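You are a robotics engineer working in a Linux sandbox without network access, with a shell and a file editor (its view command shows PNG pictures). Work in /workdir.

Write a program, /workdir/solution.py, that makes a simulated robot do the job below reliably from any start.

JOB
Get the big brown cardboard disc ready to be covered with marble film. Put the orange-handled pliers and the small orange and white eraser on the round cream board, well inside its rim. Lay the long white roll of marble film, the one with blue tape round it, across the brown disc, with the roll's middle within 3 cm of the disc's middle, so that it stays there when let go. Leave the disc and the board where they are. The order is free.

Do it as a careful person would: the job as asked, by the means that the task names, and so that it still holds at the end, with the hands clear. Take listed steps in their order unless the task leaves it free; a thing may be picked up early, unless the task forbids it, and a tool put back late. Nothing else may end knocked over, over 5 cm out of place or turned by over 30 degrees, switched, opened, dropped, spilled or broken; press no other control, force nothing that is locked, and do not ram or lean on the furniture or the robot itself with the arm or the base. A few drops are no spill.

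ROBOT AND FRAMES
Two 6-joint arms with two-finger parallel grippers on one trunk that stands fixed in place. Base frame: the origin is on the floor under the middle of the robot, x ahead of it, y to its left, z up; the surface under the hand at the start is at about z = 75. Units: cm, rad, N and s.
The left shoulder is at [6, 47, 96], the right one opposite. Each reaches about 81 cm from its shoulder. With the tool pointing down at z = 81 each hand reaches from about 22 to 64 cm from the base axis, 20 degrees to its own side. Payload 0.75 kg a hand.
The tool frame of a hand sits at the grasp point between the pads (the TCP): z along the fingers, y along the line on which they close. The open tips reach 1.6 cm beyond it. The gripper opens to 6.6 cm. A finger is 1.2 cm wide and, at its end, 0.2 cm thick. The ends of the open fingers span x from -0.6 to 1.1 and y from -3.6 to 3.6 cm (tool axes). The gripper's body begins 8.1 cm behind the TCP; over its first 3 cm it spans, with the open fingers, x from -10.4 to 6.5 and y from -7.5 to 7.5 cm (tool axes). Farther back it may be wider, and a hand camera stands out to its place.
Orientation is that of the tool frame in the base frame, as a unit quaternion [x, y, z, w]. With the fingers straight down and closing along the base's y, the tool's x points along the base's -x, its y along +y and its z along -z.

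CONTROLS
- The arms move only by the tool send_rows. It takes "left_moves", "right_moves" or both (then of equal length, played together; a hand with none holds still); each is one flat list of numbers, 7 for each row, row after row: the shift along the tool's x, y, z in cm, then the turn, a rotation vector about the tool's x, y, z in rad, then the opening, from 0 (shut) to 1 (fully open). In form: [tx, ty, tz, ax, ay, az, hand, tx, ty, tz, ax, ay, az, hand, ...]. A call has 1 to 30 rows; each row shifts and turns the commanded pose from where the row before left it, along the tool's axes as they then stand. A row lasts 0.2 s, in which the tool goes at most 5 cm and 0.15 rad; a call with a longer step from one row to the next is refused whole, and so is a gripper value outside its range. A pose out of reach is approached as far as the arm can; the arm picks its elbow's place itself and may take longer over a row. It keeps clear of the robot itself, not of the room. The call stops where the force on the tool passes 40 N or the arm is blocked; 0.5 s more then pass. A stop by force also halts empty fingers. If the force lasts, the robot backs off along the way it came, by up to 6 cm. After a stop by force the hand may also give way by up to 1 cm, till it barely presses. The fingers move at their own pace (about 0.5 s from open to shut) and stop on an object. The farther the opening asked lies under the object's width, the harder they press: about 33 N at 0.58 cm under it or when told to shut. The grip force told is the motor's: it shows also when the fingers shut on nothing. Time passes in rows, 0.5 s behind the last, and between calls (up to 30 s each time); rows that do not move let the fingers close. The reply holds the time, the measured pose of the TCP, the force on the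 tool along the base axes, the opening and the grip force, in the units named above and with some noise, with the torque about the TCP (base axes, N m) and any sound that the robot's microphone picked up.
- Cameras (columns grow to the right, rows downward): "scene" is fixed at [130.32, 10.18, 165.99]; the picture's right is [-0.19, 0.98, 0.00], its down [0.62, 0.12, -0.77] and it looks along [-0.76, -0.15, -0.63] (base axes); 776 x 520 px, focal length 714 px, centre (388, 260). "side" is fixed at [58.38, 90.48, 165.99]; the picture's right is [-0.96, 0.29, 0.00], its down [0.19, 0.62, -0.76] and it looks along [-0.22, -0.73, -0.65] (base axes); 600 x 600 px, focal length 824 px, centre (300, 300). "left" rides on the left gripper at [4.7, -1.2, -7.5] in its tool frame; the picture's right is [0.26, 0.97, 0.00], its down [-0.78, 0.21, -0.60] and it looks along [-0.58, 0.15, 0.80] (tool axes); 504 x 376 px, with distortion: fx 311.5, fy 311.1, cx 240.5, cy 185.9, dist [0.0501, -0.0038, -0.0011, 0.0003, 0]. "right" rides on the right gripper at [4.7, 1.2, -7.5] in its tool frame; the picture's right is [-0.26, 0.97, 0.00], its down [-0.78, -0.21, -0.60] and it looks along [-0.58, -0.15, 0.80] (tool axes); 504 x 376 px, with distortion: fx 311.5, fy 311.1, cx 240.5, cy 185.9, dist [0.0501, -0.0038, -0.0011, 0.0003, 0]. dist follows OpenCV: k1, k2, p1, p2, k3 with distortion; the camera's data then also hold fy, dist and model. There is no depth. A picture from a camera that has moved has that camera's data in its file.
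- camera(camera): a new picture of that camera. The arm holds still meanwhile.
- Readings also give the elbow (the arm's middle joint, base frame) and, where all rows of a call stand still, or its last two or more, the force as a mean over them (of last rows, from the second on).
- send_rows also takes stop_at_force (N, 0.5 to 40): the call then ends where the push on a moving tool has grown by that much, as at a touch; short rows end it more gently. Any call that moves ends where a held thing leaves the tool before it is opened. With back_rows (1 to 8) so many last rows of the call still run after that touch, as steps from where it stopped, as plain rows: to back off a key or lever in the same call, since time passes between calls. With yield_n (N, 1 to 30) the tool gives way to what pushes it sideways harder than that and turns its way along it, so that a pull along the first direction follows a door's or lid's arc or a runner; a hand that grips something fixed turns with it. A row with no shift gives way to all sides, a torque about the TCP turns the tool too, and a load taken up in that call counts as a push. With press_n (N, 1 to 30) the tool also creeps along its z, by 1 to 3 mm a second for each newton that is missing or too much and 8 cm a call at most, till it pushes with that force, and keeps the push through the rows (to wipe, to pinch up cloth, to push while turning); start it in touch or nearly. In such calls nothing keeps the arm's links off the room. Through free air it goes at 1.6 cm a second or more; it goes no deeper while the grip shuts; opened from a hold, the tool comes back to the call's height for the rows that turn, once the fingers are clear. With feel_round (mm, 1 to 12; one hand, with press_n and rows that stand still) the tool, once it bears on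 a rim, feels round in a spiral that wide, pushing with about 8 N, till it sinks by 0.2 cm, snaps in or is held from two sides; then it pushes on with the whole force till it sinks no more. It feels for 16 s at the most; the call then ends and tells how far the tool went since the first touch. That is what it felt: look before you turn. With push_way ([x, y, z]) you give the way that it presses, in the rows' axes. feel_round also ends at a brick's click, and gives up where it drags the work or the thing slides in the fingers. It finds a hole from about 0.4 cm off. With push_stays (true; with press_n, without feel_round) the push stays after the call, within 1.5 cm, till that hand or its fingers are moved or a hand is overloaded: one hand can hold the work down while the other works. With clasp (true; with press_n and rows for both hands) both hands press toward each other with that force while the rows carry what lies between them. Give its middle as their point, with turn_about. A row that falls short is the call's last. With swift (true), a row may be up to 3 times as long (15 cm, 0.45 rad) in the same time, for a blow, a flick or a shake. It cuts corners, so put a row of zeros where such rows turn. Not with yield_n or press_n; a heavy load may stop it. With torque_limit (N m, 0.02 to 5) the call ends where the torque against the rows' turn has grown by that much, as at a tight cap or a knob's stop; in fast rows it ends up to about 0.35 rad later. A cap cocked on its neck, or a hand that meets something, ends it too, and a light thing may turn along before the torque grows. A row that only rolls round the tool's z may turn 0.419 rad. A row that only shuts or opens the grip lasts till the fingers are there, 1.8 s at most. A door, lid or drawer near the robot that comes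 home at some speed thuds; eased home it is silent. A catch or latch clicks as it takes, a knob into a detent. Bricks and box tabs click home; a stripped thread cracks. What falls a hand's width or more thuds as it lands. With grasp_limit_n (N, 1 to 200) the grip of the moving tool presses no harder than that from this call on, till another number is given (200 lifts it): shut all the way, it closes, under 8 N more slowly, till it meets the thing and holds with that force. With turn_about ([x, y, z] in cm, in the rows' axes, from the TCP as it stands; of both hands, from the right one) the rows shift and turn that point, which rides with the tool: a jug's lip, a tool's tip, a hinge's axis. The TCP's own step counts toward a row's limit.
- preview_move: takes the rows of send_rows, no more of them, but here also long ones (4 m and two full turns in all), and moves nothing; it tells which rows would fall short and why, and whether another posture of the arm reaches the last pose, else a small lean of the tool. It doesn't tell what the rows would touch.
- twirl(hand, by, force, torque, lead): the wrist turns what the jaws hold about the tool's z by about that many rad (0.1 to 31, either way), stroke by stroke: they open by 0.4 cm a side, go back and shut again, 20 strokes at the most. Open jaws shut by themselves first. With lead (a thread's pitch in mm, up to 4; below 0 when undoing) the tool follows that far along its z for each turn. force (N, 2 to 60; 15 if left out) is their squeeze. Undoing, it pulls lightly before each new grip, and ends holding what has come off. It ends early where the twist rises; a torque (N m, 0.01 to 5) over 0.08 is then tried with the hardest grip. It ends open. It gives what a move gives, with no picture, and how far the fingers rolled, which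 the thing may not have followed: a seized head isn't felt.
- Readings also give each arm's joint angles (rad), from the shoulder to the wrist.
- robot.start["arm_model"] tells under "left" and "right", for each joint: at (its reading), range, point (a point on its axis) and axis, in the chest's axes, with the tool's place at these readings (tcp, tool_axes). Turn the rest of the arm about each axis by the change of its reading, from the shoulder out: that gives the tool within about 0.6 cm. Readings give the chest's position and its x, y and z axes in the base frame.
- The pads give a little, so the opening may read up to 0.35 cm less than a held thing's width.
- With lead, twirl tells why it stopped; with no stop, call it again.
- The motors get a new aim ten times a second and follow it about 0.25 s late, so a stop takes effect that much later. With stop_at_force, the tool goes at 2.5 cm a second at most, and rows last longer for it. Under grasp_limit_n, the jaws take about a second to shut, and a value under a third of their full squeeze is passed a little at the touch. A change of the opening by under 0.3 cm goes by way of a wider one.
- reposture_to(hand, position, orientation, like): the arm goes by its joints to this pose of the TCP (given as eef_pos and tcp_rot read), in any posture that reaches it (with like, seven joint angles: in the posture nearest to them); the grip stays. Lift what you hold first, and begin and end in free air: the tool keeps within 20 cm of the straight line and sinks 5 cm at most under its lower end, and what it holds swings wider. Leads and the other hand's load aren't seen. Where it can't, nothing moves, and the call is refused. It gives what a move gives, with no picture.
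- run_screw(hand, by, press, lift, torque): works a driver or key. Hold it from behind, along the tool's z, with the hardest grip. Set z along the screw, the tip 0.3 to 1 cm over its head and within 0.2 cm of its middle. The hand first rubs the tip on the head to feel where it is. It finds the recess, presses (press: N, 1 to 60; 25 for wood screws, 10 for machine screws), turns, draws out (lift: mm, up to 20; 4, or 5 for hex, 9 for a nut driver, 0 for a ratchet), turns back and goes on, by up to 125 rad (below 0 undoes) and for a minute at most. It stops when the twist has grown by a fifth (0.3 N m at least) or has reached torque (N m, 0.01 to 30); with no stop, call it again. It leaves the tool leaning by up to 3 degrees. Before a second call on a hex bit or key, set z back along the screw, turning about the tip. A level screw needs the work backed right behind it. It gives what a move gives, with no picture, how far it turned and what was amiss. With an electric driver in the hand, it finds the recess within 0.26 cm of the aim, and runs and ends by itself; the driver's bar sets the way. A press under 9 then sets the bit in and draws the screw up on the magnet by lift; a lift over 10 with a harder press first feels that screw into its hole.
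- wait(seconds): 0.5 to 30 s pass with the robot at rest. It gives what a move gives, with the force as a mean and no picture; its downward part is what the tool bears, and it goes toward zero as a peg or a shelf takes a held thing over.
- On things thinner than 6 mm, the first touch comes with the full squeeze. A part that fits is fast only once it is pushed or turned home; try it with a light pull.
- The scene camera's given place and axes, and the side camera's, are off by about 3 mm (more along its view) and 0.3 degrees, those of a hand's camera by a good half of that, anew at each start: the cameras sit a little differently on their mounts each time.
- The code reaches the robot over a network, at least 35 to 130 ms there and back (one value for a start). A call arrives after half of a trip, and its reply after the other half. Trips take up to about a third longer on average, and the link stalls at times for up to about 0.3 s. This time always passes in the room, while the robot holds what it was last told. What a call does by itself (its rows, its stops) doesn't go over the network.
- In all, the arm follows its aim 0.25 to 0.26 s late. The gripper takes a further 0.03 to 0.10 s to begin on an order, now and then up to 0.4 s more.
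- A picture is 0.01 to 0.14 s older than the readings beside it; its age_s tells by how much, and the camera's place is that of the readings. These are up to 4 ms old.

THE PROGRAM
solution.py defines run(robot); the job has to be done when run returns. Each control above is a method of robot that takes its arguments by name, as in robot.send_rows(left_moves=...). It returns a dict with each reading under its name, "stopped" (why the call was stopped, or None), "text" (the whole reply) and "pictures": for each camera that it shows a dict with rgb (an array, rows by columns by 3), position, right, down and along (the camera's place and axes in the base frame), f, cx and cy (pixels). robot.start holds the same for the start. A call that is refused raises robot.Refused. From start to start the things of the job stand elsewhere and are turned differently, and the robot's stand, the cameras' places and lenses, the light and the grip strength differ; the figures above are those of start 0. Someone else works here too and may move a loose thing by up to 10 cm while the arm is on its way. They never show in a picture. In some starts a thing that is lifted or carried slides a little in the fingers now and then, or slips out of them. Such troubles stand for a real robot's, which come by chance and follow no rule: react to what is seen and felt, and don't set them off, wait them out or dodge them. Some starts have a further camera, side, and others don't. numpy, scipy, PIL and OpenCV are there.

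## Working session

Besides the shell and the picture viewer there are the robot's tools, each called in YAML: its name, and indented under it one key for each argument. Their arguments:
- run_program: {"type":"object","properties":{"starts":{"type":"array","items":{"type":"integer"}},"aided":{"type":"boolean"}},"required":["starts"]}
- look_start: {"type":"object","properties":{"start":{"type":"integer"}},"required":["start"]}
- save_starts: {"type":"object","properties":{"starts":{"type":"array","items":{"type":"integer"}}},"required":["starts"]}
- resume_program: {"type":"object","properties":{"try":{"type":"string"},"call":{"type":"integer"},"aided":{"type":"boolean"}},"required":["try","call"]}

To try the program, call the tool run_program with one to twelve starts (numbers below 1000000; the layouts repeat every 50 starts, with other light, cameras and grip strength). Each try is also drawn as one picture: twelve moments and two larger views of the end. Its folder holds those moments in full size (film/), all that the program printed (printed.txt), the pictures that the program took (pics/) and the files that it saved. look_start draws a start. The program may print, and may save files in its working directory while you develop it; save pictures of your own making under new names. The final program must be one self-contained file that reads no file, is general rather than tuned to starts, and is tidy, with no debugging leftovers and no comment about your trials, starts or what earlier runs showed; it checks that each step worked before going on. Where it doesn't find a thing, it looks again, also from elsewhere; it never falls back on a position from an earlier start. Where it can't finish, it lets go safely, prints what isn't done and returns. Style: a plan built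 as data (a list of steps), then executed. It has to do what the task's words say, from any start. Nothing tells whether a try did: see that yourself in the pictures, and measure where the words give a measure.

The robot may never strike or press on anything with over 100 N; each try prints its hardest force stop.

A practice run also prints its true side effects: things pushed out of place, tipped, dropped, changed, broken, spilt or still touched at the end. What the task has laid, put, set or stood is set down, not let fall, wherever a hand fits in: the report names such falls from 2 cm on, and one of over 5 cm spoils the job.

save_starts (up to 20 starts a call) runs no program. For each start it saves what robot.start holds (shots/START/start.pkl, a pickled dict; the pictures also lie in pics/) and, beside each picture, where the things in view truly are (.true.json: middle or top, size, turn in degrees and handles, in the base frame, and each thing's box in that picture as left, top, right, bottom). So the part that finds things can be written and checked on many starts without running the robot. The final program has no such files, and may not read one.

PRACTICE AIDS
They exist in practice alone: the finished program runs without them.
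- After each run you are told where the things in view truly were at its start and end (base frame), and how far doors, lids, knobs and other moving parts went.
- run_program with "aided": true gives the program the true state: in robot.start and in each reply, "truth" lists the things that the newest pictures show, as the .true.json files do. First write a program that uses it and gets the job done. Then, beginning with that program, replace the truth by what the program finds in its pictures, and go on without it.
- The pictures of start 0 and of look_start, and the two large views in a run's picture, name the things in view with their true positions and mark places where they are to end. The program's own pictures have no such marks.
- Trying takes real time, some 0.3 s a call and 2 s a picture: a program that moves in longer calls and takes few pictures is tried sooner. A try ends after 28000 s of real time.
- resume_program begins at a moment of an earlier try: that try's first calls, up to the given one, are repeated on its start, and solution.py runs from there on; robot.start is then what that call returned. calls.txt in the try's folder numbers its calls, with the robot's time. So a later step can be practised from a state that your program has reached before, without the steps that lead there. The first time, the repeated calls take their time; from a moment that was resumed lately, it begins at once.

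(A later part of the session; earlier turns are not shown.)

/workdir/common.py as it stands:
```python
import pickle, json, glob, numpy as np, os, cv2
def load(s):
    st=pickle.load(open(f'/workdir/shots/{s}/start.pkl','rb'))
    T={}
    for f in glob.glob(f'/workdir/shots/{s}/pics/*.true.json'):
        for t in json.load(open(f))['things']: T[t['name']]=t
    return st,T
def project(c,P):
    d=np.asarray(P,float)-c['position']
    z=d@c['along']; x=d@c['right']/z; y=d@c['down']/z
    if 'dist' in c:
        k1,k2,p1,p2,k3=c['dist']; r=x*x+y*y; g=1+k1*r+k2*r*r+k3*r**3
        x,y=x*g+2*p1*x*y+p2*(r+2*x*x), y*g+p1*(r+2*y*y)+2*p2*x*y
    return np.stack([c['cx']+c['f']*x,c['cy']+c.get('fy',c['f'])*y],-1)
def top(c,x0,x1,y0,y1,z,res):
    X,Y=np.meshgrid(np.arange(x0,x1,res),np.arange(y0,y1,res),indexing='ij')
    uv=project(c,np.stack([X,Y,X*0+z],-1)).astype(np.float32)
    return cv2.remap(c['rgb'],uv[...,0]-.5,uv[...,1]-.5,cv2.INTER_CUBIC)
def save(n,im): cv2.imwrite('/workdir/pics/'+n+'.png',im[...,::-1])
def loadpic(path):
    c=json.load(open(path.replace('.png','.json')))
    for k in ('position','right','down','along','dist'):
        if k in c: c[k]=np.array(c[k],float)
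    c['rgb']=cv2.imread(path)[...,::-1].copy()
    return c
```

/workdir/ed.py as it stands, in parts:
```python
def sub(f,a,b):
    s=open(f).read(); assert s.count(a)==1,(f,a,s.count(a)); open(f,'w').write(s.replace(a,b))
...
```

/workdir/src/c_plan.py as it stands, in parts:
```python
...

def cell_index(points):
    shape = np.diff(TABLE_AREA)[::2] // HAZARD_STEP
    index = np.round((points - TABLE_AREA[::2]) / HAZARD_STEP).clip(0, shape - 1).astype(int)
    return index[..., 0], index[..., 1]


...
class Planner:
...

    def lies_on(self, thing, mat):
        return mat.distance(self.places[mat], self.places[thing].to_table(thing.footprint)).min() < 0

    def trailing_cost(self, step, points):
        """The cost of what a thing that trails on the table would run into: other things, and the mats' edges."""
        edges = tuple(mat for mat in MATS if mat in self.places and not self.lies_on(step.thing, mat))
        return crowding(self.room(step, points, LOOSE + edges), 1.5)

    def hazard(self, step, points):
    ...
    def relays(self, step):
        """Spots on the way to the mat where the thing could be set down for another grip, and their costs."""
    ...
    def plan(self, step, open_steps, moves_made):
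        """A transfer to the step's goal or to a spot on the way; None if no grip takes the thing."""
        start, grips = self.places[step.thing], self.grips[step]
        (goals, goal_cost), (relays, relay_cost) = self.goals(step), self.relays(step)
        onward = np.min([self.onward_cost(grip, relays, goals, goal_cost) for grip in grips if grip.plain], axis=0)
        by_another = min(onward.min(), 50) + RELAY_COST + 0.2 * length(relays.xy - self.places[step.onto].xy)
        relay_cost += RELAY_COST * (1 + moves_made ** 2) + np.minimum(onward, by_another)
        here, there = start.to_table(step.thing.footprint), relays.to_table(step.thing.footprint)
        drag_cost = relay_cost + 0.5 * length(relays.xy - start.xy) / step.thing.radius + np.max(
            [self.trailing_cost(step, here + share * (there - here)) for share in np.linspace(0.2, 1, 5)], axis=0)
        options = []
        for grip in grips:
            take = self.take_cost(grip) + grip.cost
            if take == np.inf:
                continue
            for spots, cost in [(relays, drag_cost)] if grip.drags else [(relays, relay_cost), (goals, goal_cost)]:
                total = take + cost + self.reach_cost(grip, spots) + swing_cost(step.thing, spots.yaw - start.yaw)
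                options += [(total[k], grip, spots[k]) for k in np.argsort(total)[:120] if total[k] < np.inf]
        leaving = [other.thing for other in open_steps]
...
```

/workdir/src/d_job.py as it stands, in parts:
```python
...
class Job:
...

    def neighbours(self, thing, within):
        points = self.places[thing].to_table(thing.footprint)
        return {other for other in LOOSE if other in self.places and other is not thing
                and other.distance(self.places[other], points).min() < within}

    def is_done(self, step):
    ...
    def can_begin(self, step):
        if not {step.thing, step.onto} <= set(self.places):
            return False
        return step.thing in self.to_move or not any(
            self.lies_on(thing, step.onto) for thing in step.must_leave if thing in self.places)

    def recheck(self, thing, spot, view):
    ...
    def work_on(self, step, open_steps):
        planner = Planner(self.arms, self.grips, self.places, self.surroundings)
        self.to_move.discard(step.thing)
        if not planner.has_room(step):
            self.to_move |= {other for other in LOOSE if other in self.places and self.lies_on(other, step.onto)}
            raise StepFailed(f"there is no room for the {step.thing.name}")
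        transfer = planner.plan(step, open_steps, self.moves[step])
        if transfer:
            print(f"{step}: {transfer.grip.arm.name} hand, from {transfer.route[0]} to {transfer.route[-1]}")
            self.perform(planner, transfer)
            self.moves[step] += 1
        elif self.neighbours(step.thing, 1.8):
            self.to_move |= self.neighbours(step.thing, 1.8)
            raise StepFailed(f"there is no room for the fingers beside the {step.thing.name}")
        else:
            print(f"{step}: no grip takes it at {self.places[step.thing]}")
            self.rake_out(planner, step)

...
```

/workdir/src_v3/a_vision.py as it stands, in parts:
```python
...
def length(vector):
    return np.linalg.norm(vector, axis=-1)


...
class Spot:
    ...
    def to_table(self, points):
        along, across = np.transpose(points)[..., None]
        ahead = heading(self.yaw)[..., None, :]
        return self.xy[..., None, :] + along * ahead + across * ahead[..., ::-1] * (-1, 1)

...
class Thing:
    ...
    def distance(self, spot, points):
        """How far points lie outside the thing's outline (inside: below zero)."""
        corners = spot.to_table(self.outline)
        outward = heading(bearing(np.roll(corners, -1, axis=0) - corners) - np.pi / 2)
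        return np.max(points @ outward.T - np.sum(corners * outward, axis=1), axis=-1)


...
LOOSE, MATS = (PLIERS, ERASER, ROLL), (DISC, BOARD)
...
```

```bash
cd /workdir && cat src/a_vision.py
```

```text
"""Clear the brown cardboard disc and lay the roll of marble film across it.

All places are measured in the frame of the fixed scene camera.  The arms' readings are off
by some degrees, so a hand finds its true pose by matching the table's marble veins in its own
picture with those in the scene picture.  Units: cm, rad, N.
"""
from collections import Counter
from dataclasses import dataclass, replace
from itertools import product

import cv2
import numpy as np
from scipy.optimize import least_squares, minimize
from scipy.spatial.transform import Rotation

TABLE_Z = 75.0
TABLE_AREA = (8.0, 95.0, -62.0, 62.0)      # x from, x to, y from, y to
PLATE_FRONT, PLATE_TOP = 18.3, 83.8        # the robot's base plate, which overhangs the table
UP = np.array([0.0, 0.0, 1.0])


# ---------------------------------------------------------------- geometry

def heading(yaw):
    return np.stack([np.cos(yaw), np.sin(yaw)], axis=-1)


def bearing(vector):
    return np.arctan2(vector[..., 1], vector[..., 0])


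def length(vector):
    return np.linalg.norm(vector, axis=-1)


def at_height(xy, z):
    return np.insert(xy, 2, z, axis=-1)


def wrap(angle, period=2 * np.pi):
    return (angle + period / 2) % period - period / 2


def ramp(value, zero, one):
    return np.clip((value - zero) / (one - zero), 0.0, 1.0)


def blur(image, sigma):
    return cv2.GaussianBlur(image, (0, 0), sigma)


def around(points, margin):
    low, high = np.min(points, axis=0) - margin, np.max(points, axis=0) + margin
    return low[0], high[0], low[1], high[1]


def grid(area, step):
    return np.dstack(np.meshgrid(np.arange(*area[:2], step), np.arange(*area[2:], step), indexing="ij"))


@dataclass
class Spot:
    """Where a thing lies on the table; with arrays for xy and yaw, many such spots at once."""
    xy: np.ndarray
    yaw: float = 0.0
    match: float = 1.0

    def to_table(self, points):
        along, across = np.transpose(points)[..., None]
        ahead = heading(self.yaw)[..., None, :]
        return self.xy[..., None, :] + along * ahead + across * ahead[..., ::-1] * (-1, 1)

    def __getitem__(self, index):
        return Spot(self.xy[index], self.yaw[index])

    def __str__(self):
        return f"({self.xy[0]:.1f}, {self.xy[1]:.1f}) at {np.degrees(self.yaw):.0f} deg"


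# ---------------------------------------------------------------- pictures

class View:
    """A picture together with the pose of its camera."""

    def __init__(self, picture, hidden=None):
        self.lens = picture
        self.position = np.array(picture["position"], float)
        self.axes = np.column_stack([picture[k] for k in ("right", "down", "along")])
        raw = np.asarray(picture["rgb"], np.float32)
        self.white = self._marble_colour(raw).astype(np.float32)
        self.rgb = raw / self.white
        self.black = self.rgb.max(axis=2) < 0.35
        self.clear = np.ones(self.black.shape, np.float32)
        self.clear[:2] = self.clear[-2:] = self.clear[:, :2] = self.clear[:, -2:] = 0
        if hidden is not None:
            self.clear[cv2.dilate((hidden & self.black).astype(np.uint8), np.ones((7, 7))) > 0] = 0

    @staticmethod
    def _marble_colour(rgb):
        """The colour of the marble, the grey thing with veins, which serves as white."""
        grey = rgb.mean(axis=2)
        greyish = (rgb.min(axis=2) > 0.72 * rgb.max(axis=2)) & (rgb.max(axis=2) < 250)
        greyish &= grey > 0.55 * np.percentile(grey, 90)
        fine = np.log(blur(grey, 1.0) + 5) - np.log(blur(grey, 3.0) + 5)
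        marble = greyish & (blur(np.minimum(np.abs(fine), 0.05), 5.0) > 0.012)
        pixels = rgb[marble] if marble.sum() > 500 else rgb[grey >= np.median(grey)]
        tint = np.median((pixels + 1) / (pixels[:, 1:2] + 1), axis=0)
        return np.clip(tint, 0.85, 1.15) * max(np.percentile(pixels[:, 1], 70), 1.0)

    def project(self, points):
        """Columns and rows of points; those that the camera faces away from get column -1."""
        rays = (points - self.position) @ self.axes
        ahead = rays[..., 2] > 0.6 * length(rays)
        depth = np.where(ahead, rays[..., 2], 1e3)
        u, v = rays[..., 0] / depth, rays[..., 1] / depth
        k1, k2, p1, p2, k3 = self.lens.get("dist", np.zeros(5))
        r = u * u + v * v
        gain = 1 + r * (k1 + r * (k2 + r * k3))
        u, v = (u * gain + 2 * p1 * u * v + p2 * (r + 2 * u * u),
                v * gain + 2 * p2 * u * v + p1 * (r + 2 * v * v))
        col = self.lens["cx"] - 0.5 + self.lens["f"] * u
        row = self.lens["cy"] - 0.5 + self.lens.get("fy", self.lens["f"]) * v
        return np.where(ahead, col, -1).astype(np.float32), row.astype(np.float32)

    def top(self, area, step, z):
        """The plane at height z seen from above (rows along x), and which cells are in sight."""
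        col, row = self.project(at_height(grid(area, step), z))
        return (cv2.remap(self.rgb, col, row, cv2.INTER_LINEAR),
                cv2.remap(self.clear, col, row, cv2.INTER_NEAREST) > 0)

    def leave_out(self, thing, spot):
        """From now on, ignore the part of the picture that a found thing takes up."""
        outline = spot.to_table(thing.outline + 0.5 * np.sign(thing.outline))
        corners = np.vstack([at_height(outline, TABLE_Z + z) for z in (0, thing.height)])
        pixels = np.column_stack(self.project(corners)).astype(np.int32)
        cv2.fillConvexPoly(self.clear, cv2.convexHull(pixels), 0)


def colour_map(rgb, colour, step):
    """How surely (0 to 1) each cell of a top view has the named colour."""
    if colour == "cream":
        rgb = blur(rgb, 0.3 / step)
    r, g, b = np.moveaxis(rgb + 0.02, 2, 0)
    bright = np.maximum(np.maximum(r, g), b)
    warmth = (r - b) / bright
    hue = (g - b) / np.maximum(r - b, 0.01)
    if colour == "black":
        return np.maximum(ramp(bright, 0.26, 0.18),
                          ramp(bright, 0.55, 0.42) * ramp(np.abs(warmth), 0.32, 0.24))
    lit = ramp(bright, 0.18, 0.26)
    if colour == "red":
        return lit * ramp(warmth, 0.22, 0.34) * ramp(hue, 0.3, 0.24)
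    if colour == "orange":
        return lit * ramp(warmth, 0.17, 0.26) * ramp(hue, 0.22, 0.28) * ramp(hue, 0.5, 0.44)
    if colour == "brown":
        return lit * ramp(warmth, 0.17, 0.27) * ramp(hue, 0.42, 0.48) * ramp(hue, 0.8, 0.7)
    if colour == "blue":
        return lit * ramp(-warmth, 0.22, 0.42) * ramp((g - r) / bright, 0.36, 0.28)
    grey = ramp(bright, 0.35, 0.5) * ramp(np.abs(warmth), 0.22, 0.14)
    if colour == "cream":
        tint = grey * (np.log(g / b) - 0.7 * np.log(r / g))     # faint, and fainter in some cameras
        full = np.clip(np.percentile(blur(tint, 1.0 / step), 90), 0.018, 0.04)
        return ramp(tint, 0.3 * full, 0.8 * full)
    return grey


# ---------------------------------------------------------------- camera pose from the marble

VEIN_STEP = 0.2


def veins(view):
    """The table's pattern from above, freed of light and shade, and where it is in sight."""
    rgb, seen = view.top(TABLE_AREA, VEIN_STEP, TABLE_Z)
    grey = rgb.mean(axis=2)
    seen &= (grey > 0.38) & (rgb.min(axis=2) > 0.7 * rgb.max(axis=2))
    seen = cv2.erode(seen.astype(np.float32), np.ones((5, 5)))

    def mean(image, radius):
        return blur(image * seen, radius / VEIN_STEP) / (blur(seen, radius / VEIN_STEP) + 1e-6)

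    shade = np.log(grey + 0.03)
    detail = (mean(shade, 0.15) - mean(shade, 0.8)) * seen
    return (detail / np.sqrt(mean(detail ** 2, 1.5) + 0.015 ** 2)).astype(np.float32), seen


def vein_pairs(view, pattern, search, size):
    """Table points as the view places them, and the same points as the pattern places them."""
    own, seen = veins(view)
    reach, half = int(search / VEIN_STEP), int(size / VEIN_STEP)
    padded = np.pad(pattern, reach)
    pairs = []
    for i in range(half, own.shape[0] - half, 9):
        for j in range(half, own.shape[1] - half, 9):
            cells = np.s_[i - half:i + half + 1, j - half:j + half + 1]
            if not seen[i, j] or seen[cells].mean() < 0.7 or own[cells].std() < 0.5:
                continue
            window = padded[i - half:i + half + 1 + 2 * reach, j - half:j + half + 1 + 2 * reach]
            score = cv2.matchTemplate(window, own[cells], cv2.TM_CCORR) / np.sum(own[cells] ** 2)
            a, b = np.unravel_index(score.argmax(), score.shape)
            if score[a, b] < 0.3 or min(a, b) == 0 or max(a, b) == 2 * reach:
                continue
            peak = [0.5 * (s[0] - s[2]) / (s[0] - 2 * s[1] + s[2] - 1e-9)
                    for s in (score[a - 1:a + 2, b], score[a, b - 1:b + 2])]
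            pairs.append([[i, j], [i + a + peak[0] - reach, j + b + peak[1] - reach]])
    pairs = np.reshape(pairs, (-1, 2, 2)) * VEIN_STEP + TABLE_AREA[::2]
    return pairs[:, 0], pairs[:, 1]


def register(view, pattern, pivot, doubt_turn, doubt_shift):
    """Correct the view's pose so that its veins fall on the pattern.

    Returns the correction as a turn about the pivot and a shift, or None without a sure match.
    """
    axes, position = view.axes, view.position
    doubt = np.array([doubt_turn] * 3 + [doubt_shift] * 2 + [min(doubt_shift, 0.25)])

    def corrected(change):
        turn = Rotation.from_rotvec(change[:3]).as_matrix()
        return turn @ axes, pivot + turn @ (position - pivot) + change[3:]

    def misfit(change, rays, points):
        turned, eye = corrected(change)
        ways = rays @ turned.T
        hits = eye[:2] + ways[:, :2] * (TABLE_Z - eye[2]) / ways[:, 2:]
        spread = (0.05 + 0.012 * length(rays)) * np.sqrt(len(rays) / 15)    # far marble tells less
        return np.concatenate([((hits - points) / spread[:, None]).ravel(), change / doubt])

    change = np.zeros(6)
    for search, size, slack in ((8.0, 3.5, 0.6), (2.0, 2.5, 0.3), (0.8, 2.0, 0.2)):
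        own, true = vein_pairs(view, pattern, search, size)
        agree = cv2.findHomography(own, true, cv2.RANSAC, slack)[1] if len(own) >= 15 else None
        if agree is None or agree.sum() < max(15, 0.25 * len(own)):
            view.axes, view.position = axes, position
            return None
        agree = agree.ravel() > 0
        rays = (at_height(own[agree], TABLE_Z) - view.position) @ view.axes
        change = least_squares(misfit, change, args=(rays, true[agree])).x
        view.axes, view.position = corrected(change)
    return Rotation.from_rotvec(change[:3]), change[3:]


# ---------------------------------------------------------------- the things and their looks

def bar(start, end, half_width):
    return np.array([(start, -half_width), (end, -half_width), (end, half_width), (start, half_width)])


def circle(radius):
    return radius * heading(np.linspace(0, 2 * np.pi, 60, endpoint=False))


def both_sides(points):
    return [np.array(points), np.array(points) * (1, -1)]


def prism(colour, outlines, bottom, top):
    """A solid as a stack of slices: (height over the table, colour, outline)."""
    return [(z, colour, outline) for z in np.linspace(bottom, top, 1 + int((top - bottom) / 0.25))
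            for outline in outlines]


def tube(colour, start, end, radius):
    return [(radius * (1 - np.cos(a)), colour, bar(start, end, radius * np.sin(a)))
            for a in np.linspace(0.2, np.pi - 0.2, 15)]


@dataclass(eq=False)
class Thing:
    name: str
    slices: list            # what it looks like
    colours: dict           # the colours it is known by, with their weights
    outline: np.ndarray     # what it covers on the table, long axis first
    period: float           # the turn after which it looks the same (0: round)
    step: float             # cell size for the fine fit

    @property
    def radius(self):
        return length(self.outline).max()

    @property
    def height(self):
        return max(z for z, _, _ in self.slices)

    @property
    def footprint(self):
        """Closely set points along the outline and the long axis."""
        ends = zip(self.outline, np.roll(self.outline, -1, axis=0))
        edge = np.vstack([np.linspace(a, b, 1 + int(length(b - a) / 1.8), endpoint=False) for a, b in ends])
        return np.vstack([edge, edge[::4] * (1, 0)])

    def distance(self, spot, points):
        """How far points lie outside the thing's outline (inside: below zero)."""
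        corners = spot.to_table(self.outline)
        outward = heading(bearing(np.roll(corners, -1, axis=0) - corners) - np.pi / 2)
        return np.max(points @ outward.T - np.sum(corners * outward, axis=1), axis=-1)


ROLL_RADIUS = 2.1
DISC = Thing("brown disc", prism("brown", [circle(14.4)], 0.3, 0.3), {"brown": 1},
             circle(14.4), 0, 0.2)
BOARD = Thing("cream board", prism("cream", [circle(15.5)], 0.2, 0.2), {"cream": 1},
              circle(15.5), 0, 0.2)
PLIERS = Thing(
    "pliers",
    prism("black", both_sides([(-9.0, 0), (-9.0, 0.25), (-7.5, 0.7), (-5.3, 1.1), (-4.2, 1.2),
                               (-1.9, 2.05), (-0.9, 2.1), (-0.9, 0)]), 0.75, 1.25)
    + prism("red", both_sides([(-0.8, 0.35), (-1.0, 1.5), (-0.8, 2.6), (-0.4, 2.95), (-0.1, 2.6),
                               (0.5, 2.6), (5.0, 2.9), (8.2, 2.7), (9.2, 2.2), (8.9, 1.6),
                               (5.8, 1.4), (1.9, 0.55)]), 0.45, 1.55)
    + prism("black", both_sides([(0.4, 2.65), (0.55, 1.8), (0.9, 1.55), (1.8, 1.55), (2.3, 2.05),
                                 (6.5, 2.2), (8.2, 2.45), (8.3, 2.75), (5.0, 2.95)]), 0.45, 1.55),
    {"red": 1, "black": 0.5},
    np.array([(-9.1, -0.4), (-0.5, -3), (9.2, -3), (9.2, 3), (-0.5, 3), (-9.1, 0.4)]), 2 * np.pi, 0.08)
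ERASER = Thing(      # known by its sleeve; the white rubber may stick out at either end
    "eraser",
    prism("white", [bar(-4.1, -1.87, 1.1), bar(1.87, 4.1, 1.1)], 0.3, 1.5)
    + prism("orange", [bar(-1.87, 1.87, 1.1)], 0.3, 1.5),
    {"orange": 1, "white": 0.3}, bar(-4.1, 4.1, 1.1), np.pi, 0.06)
ROLL = Thing(
    "film roll",
    tube("white", -22.5, -18.0, ROLL_RADIUS) + tube("blue", -18.0, -16.0, ROLL_RADIUS)
    + tube("white", -16.0, 16.0, ROLL_RADIUS)
    + tube("blue", 16.0, 18.0, ROLL_RADIUS) + tube("white", 18.0, 22.5, ROLL_RADIUS),
    {"blue": 1}, bar(-22.5, 22.5, ROLL_RADIUS), np.pi, 0.12)
LOOSE, MATS = (PLIERS, ERASER, ROLL), (DISC, BOARD)


class Canvas:
    """One view's top picture of an area, for comparison with drawings of one thing."""

    def __init__(self, view, thing, area, step):
        self.thing, self.area, self.step = thing, area, step
        self.slices = sorted(thing.slices, key=lambda s: s[0])
        self.eye = view.position - TABLE_Z * UP
        self.level = 0.6 * thing.height
        rgb, seen = view.top(area, step, TABLE_Z + self.level)
        seen &= length(grid(area, step) - self.eye[:2]) < 3.6 * (self.eye[2] - self.level)   # not too grazing
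        if "cream" in thing.colours:
            seen &= blur(rgb[..., 1], 0.4 / step) * view.white[1] < 241       # glare washes the tint out
        self.maps = {c: (colour_map(rgb, c, step) * seen).astype(np.float32) for c in thing.colours}
        self.unblocked = seen * (1 - colour_map(rgb, "black", step))       # the robot is black
        self.seen = seen if "black" in thing.colours else self.unblocked

    def draw(self, spot, corner, shape):
        """The thing at a spot as this camera would see it: one layer for each of its colours."""
        colours = list(self.thing.colours)
        image = np.zeros((*shape, len(colours)), np.uint8)
        for z, colour, outline in self.slices:
            scale = (self.eye[2] - self.level) / (self.eye[2] - z)
            points = self.eye[:2] + (spot.to_table(outline) - self.eye[:2]) * scale
            cells = np.round((points - corner)[:, ::-1] * 16 / self.step).astype(np.int32)
            cv2.fillPoly(image, [cells], [255 * (colour == c) for c in colours], shift=4)
        return {c: image[..., k].astype(np.float32) / 255 for k, c in enumerate(colours)}

    def halo(self, layers):
        """The strip round a drawing, where the thing's colours should have ended."""
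        body = np.minimum(sum(layers.values()), 1)
        width = 2 * int(np.clip(0.15 * self.thing.radius, 0.8, 1.5) / self.step) + 1
        return cv2.dilate(body, cv2.getStructuringElement(cv2.MORPH_ELLIPSE, (width, width))) - body

    def search(self):
        """The spot in the whole area that looks most like the thing."""
        half = int((self.thing.radius + 4) / self.step)
        middle = np.reshape(self.area, (2, 2)).mean(axis=1)
        turn = min(0.2, 1.2 / self.thing.radius)
        best, best_score = None, -np.inf
        for yaw in np.arange(0, self.thing.period or turn, turn):
            layers = self.draw(Spot(middle, yaw), middle - half * self.step, (2 * half + 1,) * 2)
            halo, score = self.halo(layers), 0
            for colour, weight in self.thing.colours.items():
                kernel = layers[colour] / layers[colour].sum() - halo / halo.sum()
                score = score + weight * cv2.filter2D(self.maps[colour], -1, kernel,
                                                      borderType=cv2.BORDER_CONSTANT)
            if score.max() > best_score:
                cell = np.unravel_index(score.argmax(), score.shape)
                best = Spot(np.multiply(cell, self.step) + self.area[::2], yaw)
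                best_score = score.max()
        return best

    def agreement(self, spot):
        """Area where drawing and picture agree in colour, less the area where they differ."""
        layers = self.draw(spot, self.area[::2], self.seen.shape)
        return self.step ** 2 * sum(weight * float(np.sum(layers[c] * (2 * self.maps[c] - self.seen)))
                                    for c, weight in self.thing.colours.items())

    def judge(self, spot):
        """The share of the thing's main colour that is in sight, and how well that part matches."""
        layers = self.draw(spot, self.area[::2], self.seen.shape)
        colour = next(iter(self.thing.colours))
        body, halo = layers[colour], self.halo(layers)
        inside = np.sum(body * self.maps[colour]) / (np.sum(body * self.unblocked) + 1e-6)
        outside = np.sum(halo * self.maps[colour]) / (np.sum(halo * self.unblocked) + 1e-6)
        return np.sum(body * self.unblocked) / (body.sum() + 1e-6), inside - outside


MIN_MATCH = 0.5


def refine(thing, views, spot, min_share):
    """Fit the thing near a spot to the views; None if it does not show there."""
    canvases = [Canvas(v, thing, around([spot.xy], thing.radius + 5), thing.step) for v in views]

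    def moved(change):
        return Spot(spot.xy + change[:2], spot.yaw + change[2] / thing.radius)

    def misfit(change):
        return 0.15 * change @ change - sum(canvas.agreement(moved(change)) for canvas in canvases)

    fit = minimize(misfit, np.zeros(3), method="Nelder-Mead",
                   options={"initial_simplex": np.vstack([np.zeros(3), 0.5 * np.eye(3)]) - 0.12,
                            "xatol": 0.02, "fatol": 0.02, "maxfev": 150})
    found = moved(fit.x)
    shares, matches = np.transpose([c.judge(found) for c in canvases])
    found.match = float(shares @ matches / (shares.sum() + 1e-6))
    return found if shares.sum() >= min_share and found.match >= MIN_MATCH else None


def locate(thing, view, min_share, area=TABLE_AREA):
    """Search an area for the thing."""
    return refine(thing, [view], Canvas(view, thing, area, 0.25).search(), min_share)
```

```bash
cd /workdir && cat src/b_arm.py && cat src/z_dev.py && cat t_stuck.py && cat t_plan.py && cat ed.py build.sh
```

```text
# ---------------------------------------------------------------- the arms

class StepFailed(Exception):
    """A step did not work; the executor makes the hands safe, looks again and retries."""


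FULL_GAP = 6.6
DOWN = Rotation.from_quat([0, 1, 0, 0])
WRIST_TO_TOOL = Rotation.from_matrix([[0, 0, 1], [0, 1, 0], [-1, 0, 0]])
FRICTION_LAG = np.radians([0.1, 0.95, 0.5, 0.15, 0.25, 0.2])   # how far a moving joint trails its aim
HAND_CORNERS = ([(x, y, -8.1) for x in (-9.0, 6.5) for y in (-5.5, 5.5)]
                + [(0, y, z) for y, z in ((-7.5, -8.1), (7.5, -8.1), (-5, -4), (5, -4))])


def stacked(*columns):
    return np.stack(np.broadcast_arrays(*columns), axis=-1)


def tool_turn(facing, lean=0.0, bank=0.0):
    """Fingers down with the camera facing a heading, leant that way and banked to its left."""
    return Rotation.from_euler("ZXY", stacked(facing, bank, -lean)) * DOWN


class Arm:
    """One arm.  Poses are true ones in the scene's frame unless they are called readings."""

    def __init__(self, robot, name):
        self.robot, self.name, self.reply = robot, name, robot.start
        model = robot.start["arm_model"][name]
        points = np.array(model["point"])
        upper = points[3] - points[1]
        self.shoulder = points[1] + robot.start["chest position"]
        self.upper, self.fore = length(upper), length(points[5] - points[3])
        self.hand = length(model["tcp"] - points[5])
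        self.lowest_rise = np.arcsin(upper[2] / self.upper) + model["at"][1] - model["range"][1][1]
        self.error_turn, self.error_shift = Rotation.identity(), np.zeros(3)
        self.lag, self.opening = FRICTION_LAG, 1.0
        self.fingers = View(robot.start["pictures"][name]).black
        self.restart()

    def restart(self):
        """Take the measured pose as the commanded one."""
        self.aim = self.reading()
        self.posture = self.joints(*self.aim)
        self.way, self.sag = np.zeros(6), np.zeros(6)

    def reading(self):
        return (np.array(self.reply[self.name + "_eef_pos"], float),
                Rotation.from_quat(self.reply[self.name + "_tcp_rot"]))

    def pose(self):
        position, turn = self.reading()
        return position + self.error_shift, self.error_turn * turn

    def as_read(self, position, turn):
        return position - self.error_shift, self.error_turn.inv() * turn

    def gap(self):
        return self.reply[self.name + "_finger_gap"]

    def squeezes(self):
        return self.gap() > self.opening * FULL_GAP + 0.35

    def wrist(self, position, turn):
        return position - self.hand * turn.apply(UP) - self.shoulder

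    def joints(self, position, turn):
        """Swing, rise of the upper arm, bend of the elbow and the three wrist angles."""
        wrist = self.wrist(position, turn)
        span = np.clip(length(wrist), 5.0, self.upper + self.fore - 1e-3)
        rise = (np.arcsin(wrist[..., 2] / length(wrist))
                + np.arccos((self.upper ** 2 + span ** 2 - self.fore ** 2) / (2 * self.upper * span)))
        bend = np.arccos((span ** 2 - self.upper ** 2 - self.fore ** 2) / (2 * self.upper * self.fore))
        forearm = Rotation.from_euler("ZY", stacked(bearing(wrist), bend - rise))
        return np.hstack([stacked(bearing(wrist), rise, bend),
                          (forearm.inv() * turn * WRIST_TO_TOOL.inv()).as_euler("XYX")])

    def place_of(self, joints):
        swing, rise, bend = joints[:3]
        upper = Rotation.from_euler("ZY", [swing, -rise])
        forearm = Rotation.from_euler("ZY", [swing, bend - rise])
        turn = forearm * Rotation.from_euler("XYX", joints[3:]) * WRIST_TO_TOOL
        return (self.shoulder + upper.apply([self.upper, 0, 0]) + forearm.apply([self.fore, 0, 0])
                + self.hand * turn.apply(UP)), turn

    def strain(self, position, turn):
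        """How hard poses are to take: 0 with room to spare, 1 at the last safe distance from a limit."""
        reading = self.as_read(position, turn)
        joints, span = self.joints(*reading), length(self.wrist(*reading))
        corners = np.array([reading[0] + turn.apply(corner) for corner in HAND_CORNERS])
        off_plate = np.maximum(corners[..., 0] - PLATE_FRONT, corners[..., 2] - PLATE_TOP).min(axis=0)
        return np.max([(span + 8.0 - self.upper - self.fore) / 5.0,
                       (self.lowest_rise + 0.25 - joints[..., 1]) / 0.2,
                       (np.abs(joints[..., 5]) - 2.3) / 0.5,
                       (2.0 - off_plate) / 1.5], axis=0).clip(0)

    def send(self, rows):
        for first in range(0, len(rows), 30):
            flat = [float(value) for row in rows[first:first + 30] for value in row]
            try:
                self.reply = self.robot.send_rows(**{self.name + "_moves": flat})
            except self.robot.Refused as refusal:
                self.restart()
                raise StepFailed(f"a move of the {self.name} arm was refused: {refusal}")
            if self.reply["stopped"]:
                self.restart()
                raise StepFailed(f"the {self.name} arm was stopped: {self.reply['stopped']}")

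    def follow(self, path, touching=False):
        """Run through joint postures, one a row, with each joint's aim ahead by its friction lag."""
        rows, old_way = [], self.way
        mark = self.posture if touching else self.joints(*self.reading())
        for joints in path:
            moved = np.abs(joints - mark) > 0.0015
            self.way = np.where(moved, np.sign(joints - mark), self.way)
            mark = np.where(moved, joints, mark)
            position, turn = self.place_of(joints + self.sag + self.way * self.lag)
            shift, spin = position - self.aim[0], (self.aim[1].inv() * turn).as_rotvec()
            parts = 1 + int(max(length(shift) / 4.8, length(spin) / 0.145))
            for part in range(parts):
                axes = self.aim[1] * Rotation.from_rotvec(spin * part / parts)
                rows.append([*axes.inv().apply(shift / parts), *(spin / parts), self.opening])
            self.aim, self.posture = (position, turn), joints
        self.send(rows)
        if not touching:
            miss = wrap(self.posture - self.joints(*self.reading()))
            lead = self.sag + self.way * self.lag + miss
            self.lag = np.clip(self.lag + 0.3 * miss * self.way * (self.way * old_way < 0),
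                               0.6 * FRICTION_LAG, 1.5 * FRICTION_LAG)
            self.sag = np.clip(lead - self.way * self.lag, -0.07, 0.07)

    def move(self, position, turn, speed=1.5, touching=False):
        """A straight move, at so many cm a row."""
        start, start_turn = self.place_of(self.posture) if touching else self.reading()
        end, end_turn = self.as_read(position, turn)
        spin = (start_turn.inv() * end_turn).as_rotvec()
        count = 1 + int(max(length(end - start), 25 * length(spin)) / speed)
        share = np.arange(1, count + 1)[:, None] / count
        self.follow(self.joints(start + (end - start) * share,
                                start_turn * Rotation.from_rotvec(spin * share)), touching)

    def rise(self, height, speed):
        position, turn = self.pose()
        self.move(position + height * UP, turn, speed)

    def ease_up(self, height):
        """Come just clear of a surface that the hand bears on; a small rise is apt to stick or to jump."""
        position, turn = self.pose()
        for _ in range(6):
            self.move(position + height * UP, turn)
            if 0.5 * height < self.pose()[0][2] - position[2] < height + 0.25:
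                break

    def settle(self, position, turn, speed=1.5, tolerance=0.25):
        """Move, and correct what is left till the hand is there."""
        for _ in range(3):
            self.move(position, turn, speed)
            here, here_turn = self.pose()
            if length(here - position) < tolerance and (here_turn.inv() * turn).magnitude() < 0.02:
                break

    def swing_to(self, position, turn):
        """A move by the joints, for free air."""
        start, end = self.joints(*self.reading()), self.joints(*self.as_read(position, turn))
        count = 1 + int(np.max(np.abs(end - start) / [0.07, 0.1, 0.1, 0.1, 0.1, 0.11]))
        self.follow(np.linspace(start, end, count + 1)[1:])

    def touch_down(self, position, turn, start):
        """Sink in small steps till the hand bears on something; tells how far above the aim that was.

        Friction alone can raise the force or hold the hand back, but not both at once.
        """
        least = np.full(2, np.inf)
        for height in np.arange(start, -1.6, -0.25):
            self.move(position + height * UP, turn, touching=height < start)
            above = self.pose()[0][2] - position[2]
            felt = np.array([above - height, self.reply[self.name + "_ft_force"][2]])
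            least = np.minimum(least, felt)
            behind, push = felt - least
            if behind > 0.2 and push > 3.0 and behind * push > 2.0:
                break
        return above

    def set_gap(self, gap, rows=1):
        """Open or shut the fingers, evenly over so many rows."""
        start, self.opening = self.gap() / FULL_GAP, float(np.clip(gap / FULL_GAP, 0, 1))
        self.send([[0] * 6 + [v] for v in np.linspace(start, self.opening, rows + 1)[1:].clip(0, 1)])

    def placed(self, picture):
        """A picture from the hand's camera, with the camera where it truly is."""
        view, tcp = View(picture, self.fingers), self.reading()[0]
        view.axes = self.error_turn.as_matrix() @ view.axes
        view.position = tcp + self.error_turn.apply(view.position - tcp) + self.error_shift
        return view

    def look(self):
        return self.placed(self.robot.camera(camera=self.name)["pictures"][self.name])

    def calibrate(self, view, pattern, doubt_shift=0.3):
        """Renew the hand's true pose from the marble in its view, if there is enough of it."""
        fix = register(view, pattern, self.pose()[0], 0.05, doubt_shift)
        if fix:
            self.error_turn, self.error_shift = fix[0] * self.error_turn, self.error_shift + fix[1]
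        return view

    def park(self):
        """Rise, then tuck the hand away over the robot's own base, out of the cameras' sight."""
        position, turn = self.pose()
        if position[2] < TABLE_Z + 11:
            self.rise(3.0, 0.6)
            self.move(position + 5.0 * UP - 7.0 * turn.apply(UP), turn)
        inward = -np.sign(self.shoulder[1]) * np.radians(85)
        place = at_height(self.shoulder[:2] + 25 * heading(inward), TABLE_Z + 29)
        if length(position - place) > 4:
            self.swing_to(place, tool_turn(inward))


np.set_printoptions(suppress=True,precision=2,linewidth=220)
_LOG=open('log.txt','w')
def _log(*a): print(*a,file=_LOG); _LOG.flush()
import builtins
def print(*a,**k):
    builtins.print(*a,**k)
    if not k: builtins.print('##',*a,file=_LOG)
def _wrap(cls,name,after):
    f=getattr(cls,name)
    def g(self,*a,**k):
        r=f(self,*a,**k); after(self,r,*a,**k); return r
    setattr(cls,name,g)
def _F(a): return np.array(a.reply[a.name+'_ft_force'])
def _mv(a,r,p,R,speed=1.5,touching=False):
    q,Q=a.pose(); _log('   ','T' if touching else 'm',a.name[0],'t%.1f'%a.reply['time'],p,'err',q-p,np.degrees((Q*R.inv()).as_rotvec()).round(1),'F',_F(a),'gap',a.gap())
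_wrap(Arm,'move',_mv)
_wrap(Arm,'touch_down',lambda a,r,*x:_log('  touch',round(r,2)))
_wrap(Arm,'set_gap',lambda a,r,g,**k:_log('  gap',round(g,2),'->',a.gap(),a.reply[a.name+'_grasp_force'],'F',_F(a)))
_wrap(Arm,'calibrate',lambda a,r,*x,**k:_log('  look',np.degrees(a.error_turn.as_rotvec()),a.error_shift))
_wrap(Job,'recheck',lambda j,r,t,s,v:_log('  recheck',t.name,r,r.xy-s.xy,'%.1f'%np.degrees(r.yaw-s.yaw),'m%.2f'%r.match))
_wrap(Job,'survey',lambda j,r:_log('survey',' | '.join('%s %s m%.2f'%(t.name[:7],s,s.match) for t,s in j.places.items())))
def _sv(j,r):
    if not hasattr(j,'_n'): j._n=0
    j._n+=1
    if j._n in (1,3):
        h=j.surroundings.hazard; cv2.imwrite('hazard%d.png'%j._n,np.uint8(np.clip(h*12,0,255)))
        for k,v in enumerate(j.overviews): cv2.imwrite('over%d.png'%k,np.uint8(np.clip(v.top(TABLE_AREA,HAZARD_STEP,75)[0]*200,0,255))[...,::-1])
_wrap(Job,'survey',_sv)
_wrap(Job,'carry',lambda j,r,g,route,l:_log('  carried err',g.arm.pose()[0]-g.pose(route[-1],TABLE_Z+l+g.step.tip_clearance)[0],_F(g.arm),g.arm.gap()))
_wrap(Planner,'plan',lambda p,r,*x:r and _log('plan',r.grip.arm.name,'along',r.grip.hold.along,'flip %.0f lean %.0f bank %.0f'%tuple(np.degrees([r.grip.flip,r.grip.lean,r.grip.bank])),'lift',r.lift,*r.route))
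_reg=register
def register(*a):
    r=_reg(*a)
    if r is None: _log('  NO FIX')
    return r

_MODEL={"left": {"at": [0.92101, 0.37315, 0.0, 1.32994, 0.0007, 1.45054, 0.92049], "range": [[-3.05433, 3.05433], [-1.81514, 1.22173], [0.0, 0.0], [0.03491, 3.10669], [-3.05433, 3.05433], [-1.8326, 2.19911], [-3.05433, 3.05433]], "point": [[6.0, 47.0, -4.8], [6.0, 47.0, 0.0], [6.0, 47.0, 0.0], [15.97, 33.88, 25.76], [27.97, 18.09, 23.12], [33.97, 10.2, 21.8], [33.88, 10.3, 11.33]], "axis": [[0.0, 0.0, -1.0], [0.7962, 0.605, 0.0], [0.0, 0.0, 0.0], [0.7962, 0.605, 0.0], [-0.5997, 0.7892, 0.1321], [0.7961, 0.6051, -0.0007], [0.0079, -0.0093, 0.9999]], "slides": [False, False, False, False, False, False, False], "tcp": [33.81, 10.38, 1.83], "tool_axes": [[-1.0, -0.0005, 0.0071], [-0.0004, 1.0, 0.0093], [-0.0071, 0.0093, -0.9999]]}, "right": {"at": [0.58538, 0.21677, 0.0, 1.38823, 0.00105, 1.54741, 0.58277], "range": [[-3.05433, 3.05433], [-1.81514, 1.22173], [0.0, 0.0], [0.03491, 3.10669], [-3.05433, 3.05433], [-1.8326, 2.19911], [-3.05433, 3.05433]], "point": [[6.0, -47.0, -4.81], [6.0, -47.0, 0.0], [6.0, -47.0, 0.0], [16.23, -40.22, 28.02], [32.89, -29.18, 27.33], [41.22, -23.65, 26.99], [41.12, -23.71, 16.51]], "axis": [[0.0, 0.0, 1.0], [-0.5525, 0.8335, 0.0], [0.0, 0.0, 0.0], [-0.5525, 0.8335, 0.0], [0.833, 0.5522, -0.0343], [-0.5525, 0.8335, 0.001], [-0.0097, -0.0053, -0.9999]], "slides": [False, False, False, False, False, False, False], "tcp": [41.03, -23.76, 7.01], "tool_axes": [[-1.0, -0.0018, 0.0089], [-0.0018, 1.0, -0.0052], [-0.0089, -0.0053, -0.9999]]}}
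_run=run
def run(robot):
    st=robot.start
    if st['time']>1:
        _log('resumed',list(st.keys()),list(st.get('pictures',{})))
        st.setdefault('arm_model',_MODEL)
        st['pictures']={c:robot.camera(camera=c)['pictures'][c] for c in ('scene','left','right')}
        for n in ('left','right'):
            if st[n+'_finger_gap']<6:
                r=robot.send_rows(**{n+'_moves':[0,0,0,0,0,0,1.0]}); st.update({k:v for k,v in r.items() if k.startswith(n)})
                st['pictures'][n]=robot.camera(camera=n)['pictures'][n]
    _run(robot)
import sys,time
exec(''.join(open('src/'+f).read() for f in ('a_vision.py','b_arm.py','c_plan.py')))
from common import load,save
from multiprocessing import Pool
class Rb: pass
def one(s):
    st,T=load(s); rb=Rb(); rb.start=st
    arms=[Arm(rb,'left'),Arm(rb,'right')]
    rng=np.random.default_rng(s)
    v=View(st['pictures']['scene']); P={}
    for group in (LOOSE,MATS):
        for t in group: P[t]=locate(t,v,0.4)
        for t in group: v.leave_out(t,P[t])
    hz=Surroundings([v],P); out='%2d '%s; t0=time.time()
    im=np.clip(v.top(TABLE_AREA,0.25,75)[0]*200,0,255).astype(np.uint8)
    def draw(t,sp,c): cv2.polylines(im,[np.int32((sp.to_table(t.outline)-TABLE_AREA[::2])[:,::-1]*4)],True,c,1)
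    if sys.argv[3]=='p':
        P[PLIERS].xy=P[PLIERS].xy+[rng.uniform(-.2,.3),rng.uniform(3,10)]; i=0
    else:
        P[ROLL].xy=P[ROLL].xy*[0,1]+[rng.uniform(63,72),0]; i=2
        P[PLIERS].xy=P[BOARD].xy+[3,0]; P[ERASER].xy=P[BOARD].xy-[4,0]
    step=PLAN[i]; draw(step.thing,P[step.thing],(0,0,255)); out+=str(P[step.thing])
    for k in range(5):
        pl=Planner(arms,{q:all_grips(q,arms) for q in PLAN},P,hz)
        tr=pl.plan(step,PLAN[i:],k)
        if tr is None: out+=' NONE'; break
        g=tr.grip; P[step.thing]=tr.route[-1]
        d=length(P[step.thing].xy-P[step.onto].xy)
        out+='| %s%s%s l%2.0f%s%s t%.0f m%.0f '%(step.thing.name[0],g.arm.name[0].upper(),'f' if g.flip else '',np.degrees(g.lean),' b' if g.bank else '',' a%d'%g.hold.along if g.drags else '',np.degrees(abs(wrap(tr.route[-1].yaw-tr.route[0].yaw))),length(tr.route[-1].xy-tr.route[0].xy))
        if d<=step.aim_within+.01: out+='d%.1f '%d; draw(step.thing,tr.route[2],(0,160,0)); break
        draw(step.thing,tr.route[1],(255,255,0)); draw(step.thing,tr.route[2],(255,0,255))
    cv2.putText(im,str(s),(5,20),0,0.7,(0,255,0),2)
    return out+'%.0fs'%(time.time()-t0),im[:290,40:440]
if __name__=='__main__':
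    S=list(range(int(sys.argv[1]),int(sys.argv[2])))
    with Pool(2) as p: R=p.map(one,S)
    for o,_ in R: print(o)
    ims=[i for _,i in R]
    save('stuck'+sys.argv[3],np.vstack([np.hstack(ims[i:i+4]) for i in range(0,len(ims),4)]))
import sys,time
exec(''.join(open('src/'+f).read() for f in ('a_vision.py','b_arm.py','c_plan.py')))
from common import load,save
from multiprocessing import Pool
class Rb: pass
def one(s):
    st,T=load(s); rb=Rb(); rb.start=st
    arms=[Arm(rb,'left'),Arm(rb,'right')]
    rng=np.random.default_rng(s)
    for a in arms: a.error_turn=Rotation.from_rotvec(rng.normal(0,0.04,3))
    v=View(st['pictures']['scene']); P={}
    for group in (LOOSE,MATS):
        for t in group: P[t]=locate(t,v,0.4)
        for t in group: v.leave_out(t,P[t])
    hz=Surroundings([v],P); out='%2d '%s; t0=time.time()
    im=np.clip(v.top(TABLE_AREA,0.25,75)[0]*200,0,255).astype(np.uint8)
    im[cv2.resize(hz.hazard,im.shape[1::-1])>19]=(255,120,120)
    def draw(t,sp,c): cv2.polylines(im,[np.int32((sp.to_table(t.outline)-TABLE_AREA[::2])[:,::-1]*4)],True,c,1)
    for i,step in enumerate(PLAN):
        for k in range(4):
            pl=Planner(arms,{q:all_grips(q,arms) for q in PLAN},P,hz)
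            try: tr=pl.plan(step,PLAN[i:],k)
            except StepFailed as e: out+=' FAIL'; break
            if tr is None: out+=' NONE'; break
            g=tr.grip; P[step.thing]=tr.route[-1]
            d=length(P[step.thing].xy-P[step.onto].xy)
            out+='| %s%s%s l%2.0f%s%s t%.0f h%.1f '%(step.thing.name[0],g.arm.name[0].upper(),'f' if g.flip else '',np.degrees(g.lean),' b' if g.bank else '',' a%d'%g.hold.along if g.drags else '',np.degrees(abs(wrap(tr.route[-1].yaw-tr.route[0].yaw))),tr.lift)
            draw(step.thing,tr.route[1],(255,255,0))
            if d<=step.aim_within+.01: out+='d%.1f '%d; draw(step.thing,tr.route[2],(0,160,0)); break
            draw(step.thing,tr.route[2],(255,0,255))
    cv2.putText(im,str(s),(5,20),0,0.7,(0,255,0),2)
    return out+'%.0fs'%(time.time()-t0),im[:290,40:440]
if __name__=='__main__':
    S=list(range(int(sys.argv[1]),int(sys.argv[2])))
    with Pool(2) as p: R=p.map(one,S)
    for o,_ in R: print(o)
    ims=[i for _,i in R]
    for k in range(0,len(ims)-19,20): save('plan%d'%(k//20),np.vstack([np.hstack(ims[k+i:k+i+4]) for i in range(0,20,4)]))
def sub(f,a,b):
    s=open(f).read(); assert s.count(a)==1,(f,a,s.count(a)); open(f,'w').write(s.replace(a,b))
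A,B,C,D,Z='src/a_vision.py','src/b_arm.py','src/c_plan.py','src/d_job.py','src/z_dev.py'
#!/bin/bash
cd /workdir; cat src/a_vision.py src/b_arm.py src/c_plan.py src/d_job.py > solution.py
[ "$1" = dev ] && cat src/z_dev.py >> solution.py
python3 -c "import ast;ast.parse(open('solution.py').read())" && wc -l solution.py
```

```bash
cd /workdir && python3 - <<'E'
from ed import *
sub(C,'''def cell_index(points):''','''def gap_between(places, thing, other):
    """Below zero where the thing lies on the other."""
    return other.distance(places[other], places[thing].to_table(thing.footprint)).min()


def cell_index(points):''')
sub(C,'''    def lies_on(self, thing, mat):
        return mat.distance(self.places[mat], self.places[thing].to_table(thing.footprint)).min() < 0

''','')
sub(C,'''        edges = tuple(mat for mat in MATS if mat in self.places and not self.lies_on(step.thing, mat))
''','''        edges = tuple(mat for mat in MATS if mat in self.places and gap_between(self.places, step.thing, mat) > 0)
''')
sub(C,'''        drag_cost = relay_cost + 0.5 * length(relays.xy - start.xy) / step.thing.radius + np.max(
            [self.trailing_cost(step, here + share * (there - here)) for share in np.linspace(0.2, 1, 5)], axis=0)
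''','''        dragged = length(relays.xy - start.xy) / step.thing.radius
        drag_cost = relay_cost + np.where(dragged < 1, 0.5 * dragged, np.inf) + np.max(
            [self.trailing_cost(step, here + share * (there - here)) for share in np.linspace(0.2, 1, 5)], axis=0)
''')
sub(D,'''    def lies_on(self, thing, mat):
        return mat.distance(self.places[mat], self.places[thing].to_table(thing.footprint)).min() < 0

    def neighbours(self, thing, within):
        points = self.places[thing].to_table(thing.footprint)
        return {other for other in LOOSE if other in self.places and other is not thing
                and other.distance(self.places[other], points).min() < within}
''','''    def neighbours(self, thing, within):
        """The loose things that lie on a thing or so near it."""
        return {other for other in LOOSE if other in self.places and other is not thing
                and gap_between(self.places, other, thing) < within}
''')
sub(D,'''        return step.thing in self.to_move or not any(
            self.lies_on(thing, step.onto) for thing in step.must_leave if thing in self.places)
''','''        return step.thing in self.to_move or self.neighbours(step.onto, 0).isdisjoint(step.must_leave)
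''')
sub(D,'''            self.to_move |= {other for other in LOOSE if other in self.places and self.lies_on(other, step.onto)}
''','''            self.to_move |= self.neighbours(step.onto, 0)
''')
E
grep -n "lies_on" src/*.py; ./build.sh dev; timeout 560 python3 t_stuck.py 24 36 p
```

```text
1336 solution.py
24 (30.9, -15.2) at 91 deg| pR l 0 a-4 t0 m6 | pR l18 t31 m25 d3.5 10s
25 (35.5, -17.2) at 90 deg| pR l25 t0 m30 d4.2 5s
26 (36.2, -15.5) at 91 deg| pR l 0 a-4 t0 m8 | pR l18 t1 m25 d3.5 10s
27 (36.4, -10.0) at 90 deg| pR l 0 a-4 t20 m8 | pLf l25 t5 m27 d2.1 10s
28 (30.8, -11.9) at 90 deg| pR l 0 a5 t20 m9 | pLf l10 t35 m20 d2.8 10s
29 (30.8, -7.6) at 91 deg| pLf l25 t31 m24 d3.5 5s
30 (40.4, -14.9) at 91 deg| pR l 0 a-4 t0 m10 | pR l25 t16 m28 d3.5 11s
31 (36.2, -6.7) at 91 deg| pR l 0 a-4 t0 m10 | pL l 0 t1 m29 d2.8 11s
32 (32.0, -2.8) at 91 deg| pLf l10 a5 t20 m7 | pLf l 0 t11 m19 d2.8 10s
33 (30.5, -13.9) at 91 deg| pR l 0 a5 t20 m6 | pLf l25 t34 m28 d3.5 8s
34 (30.8, 0.3) at 90 deg| pL l 0 t0 m23 d2.8 5s
35 (31.8, -4.2) at 91 deg| pLf l10 a5 t20 m7 | pL l 0 t4 m22 d2.8 10s
```

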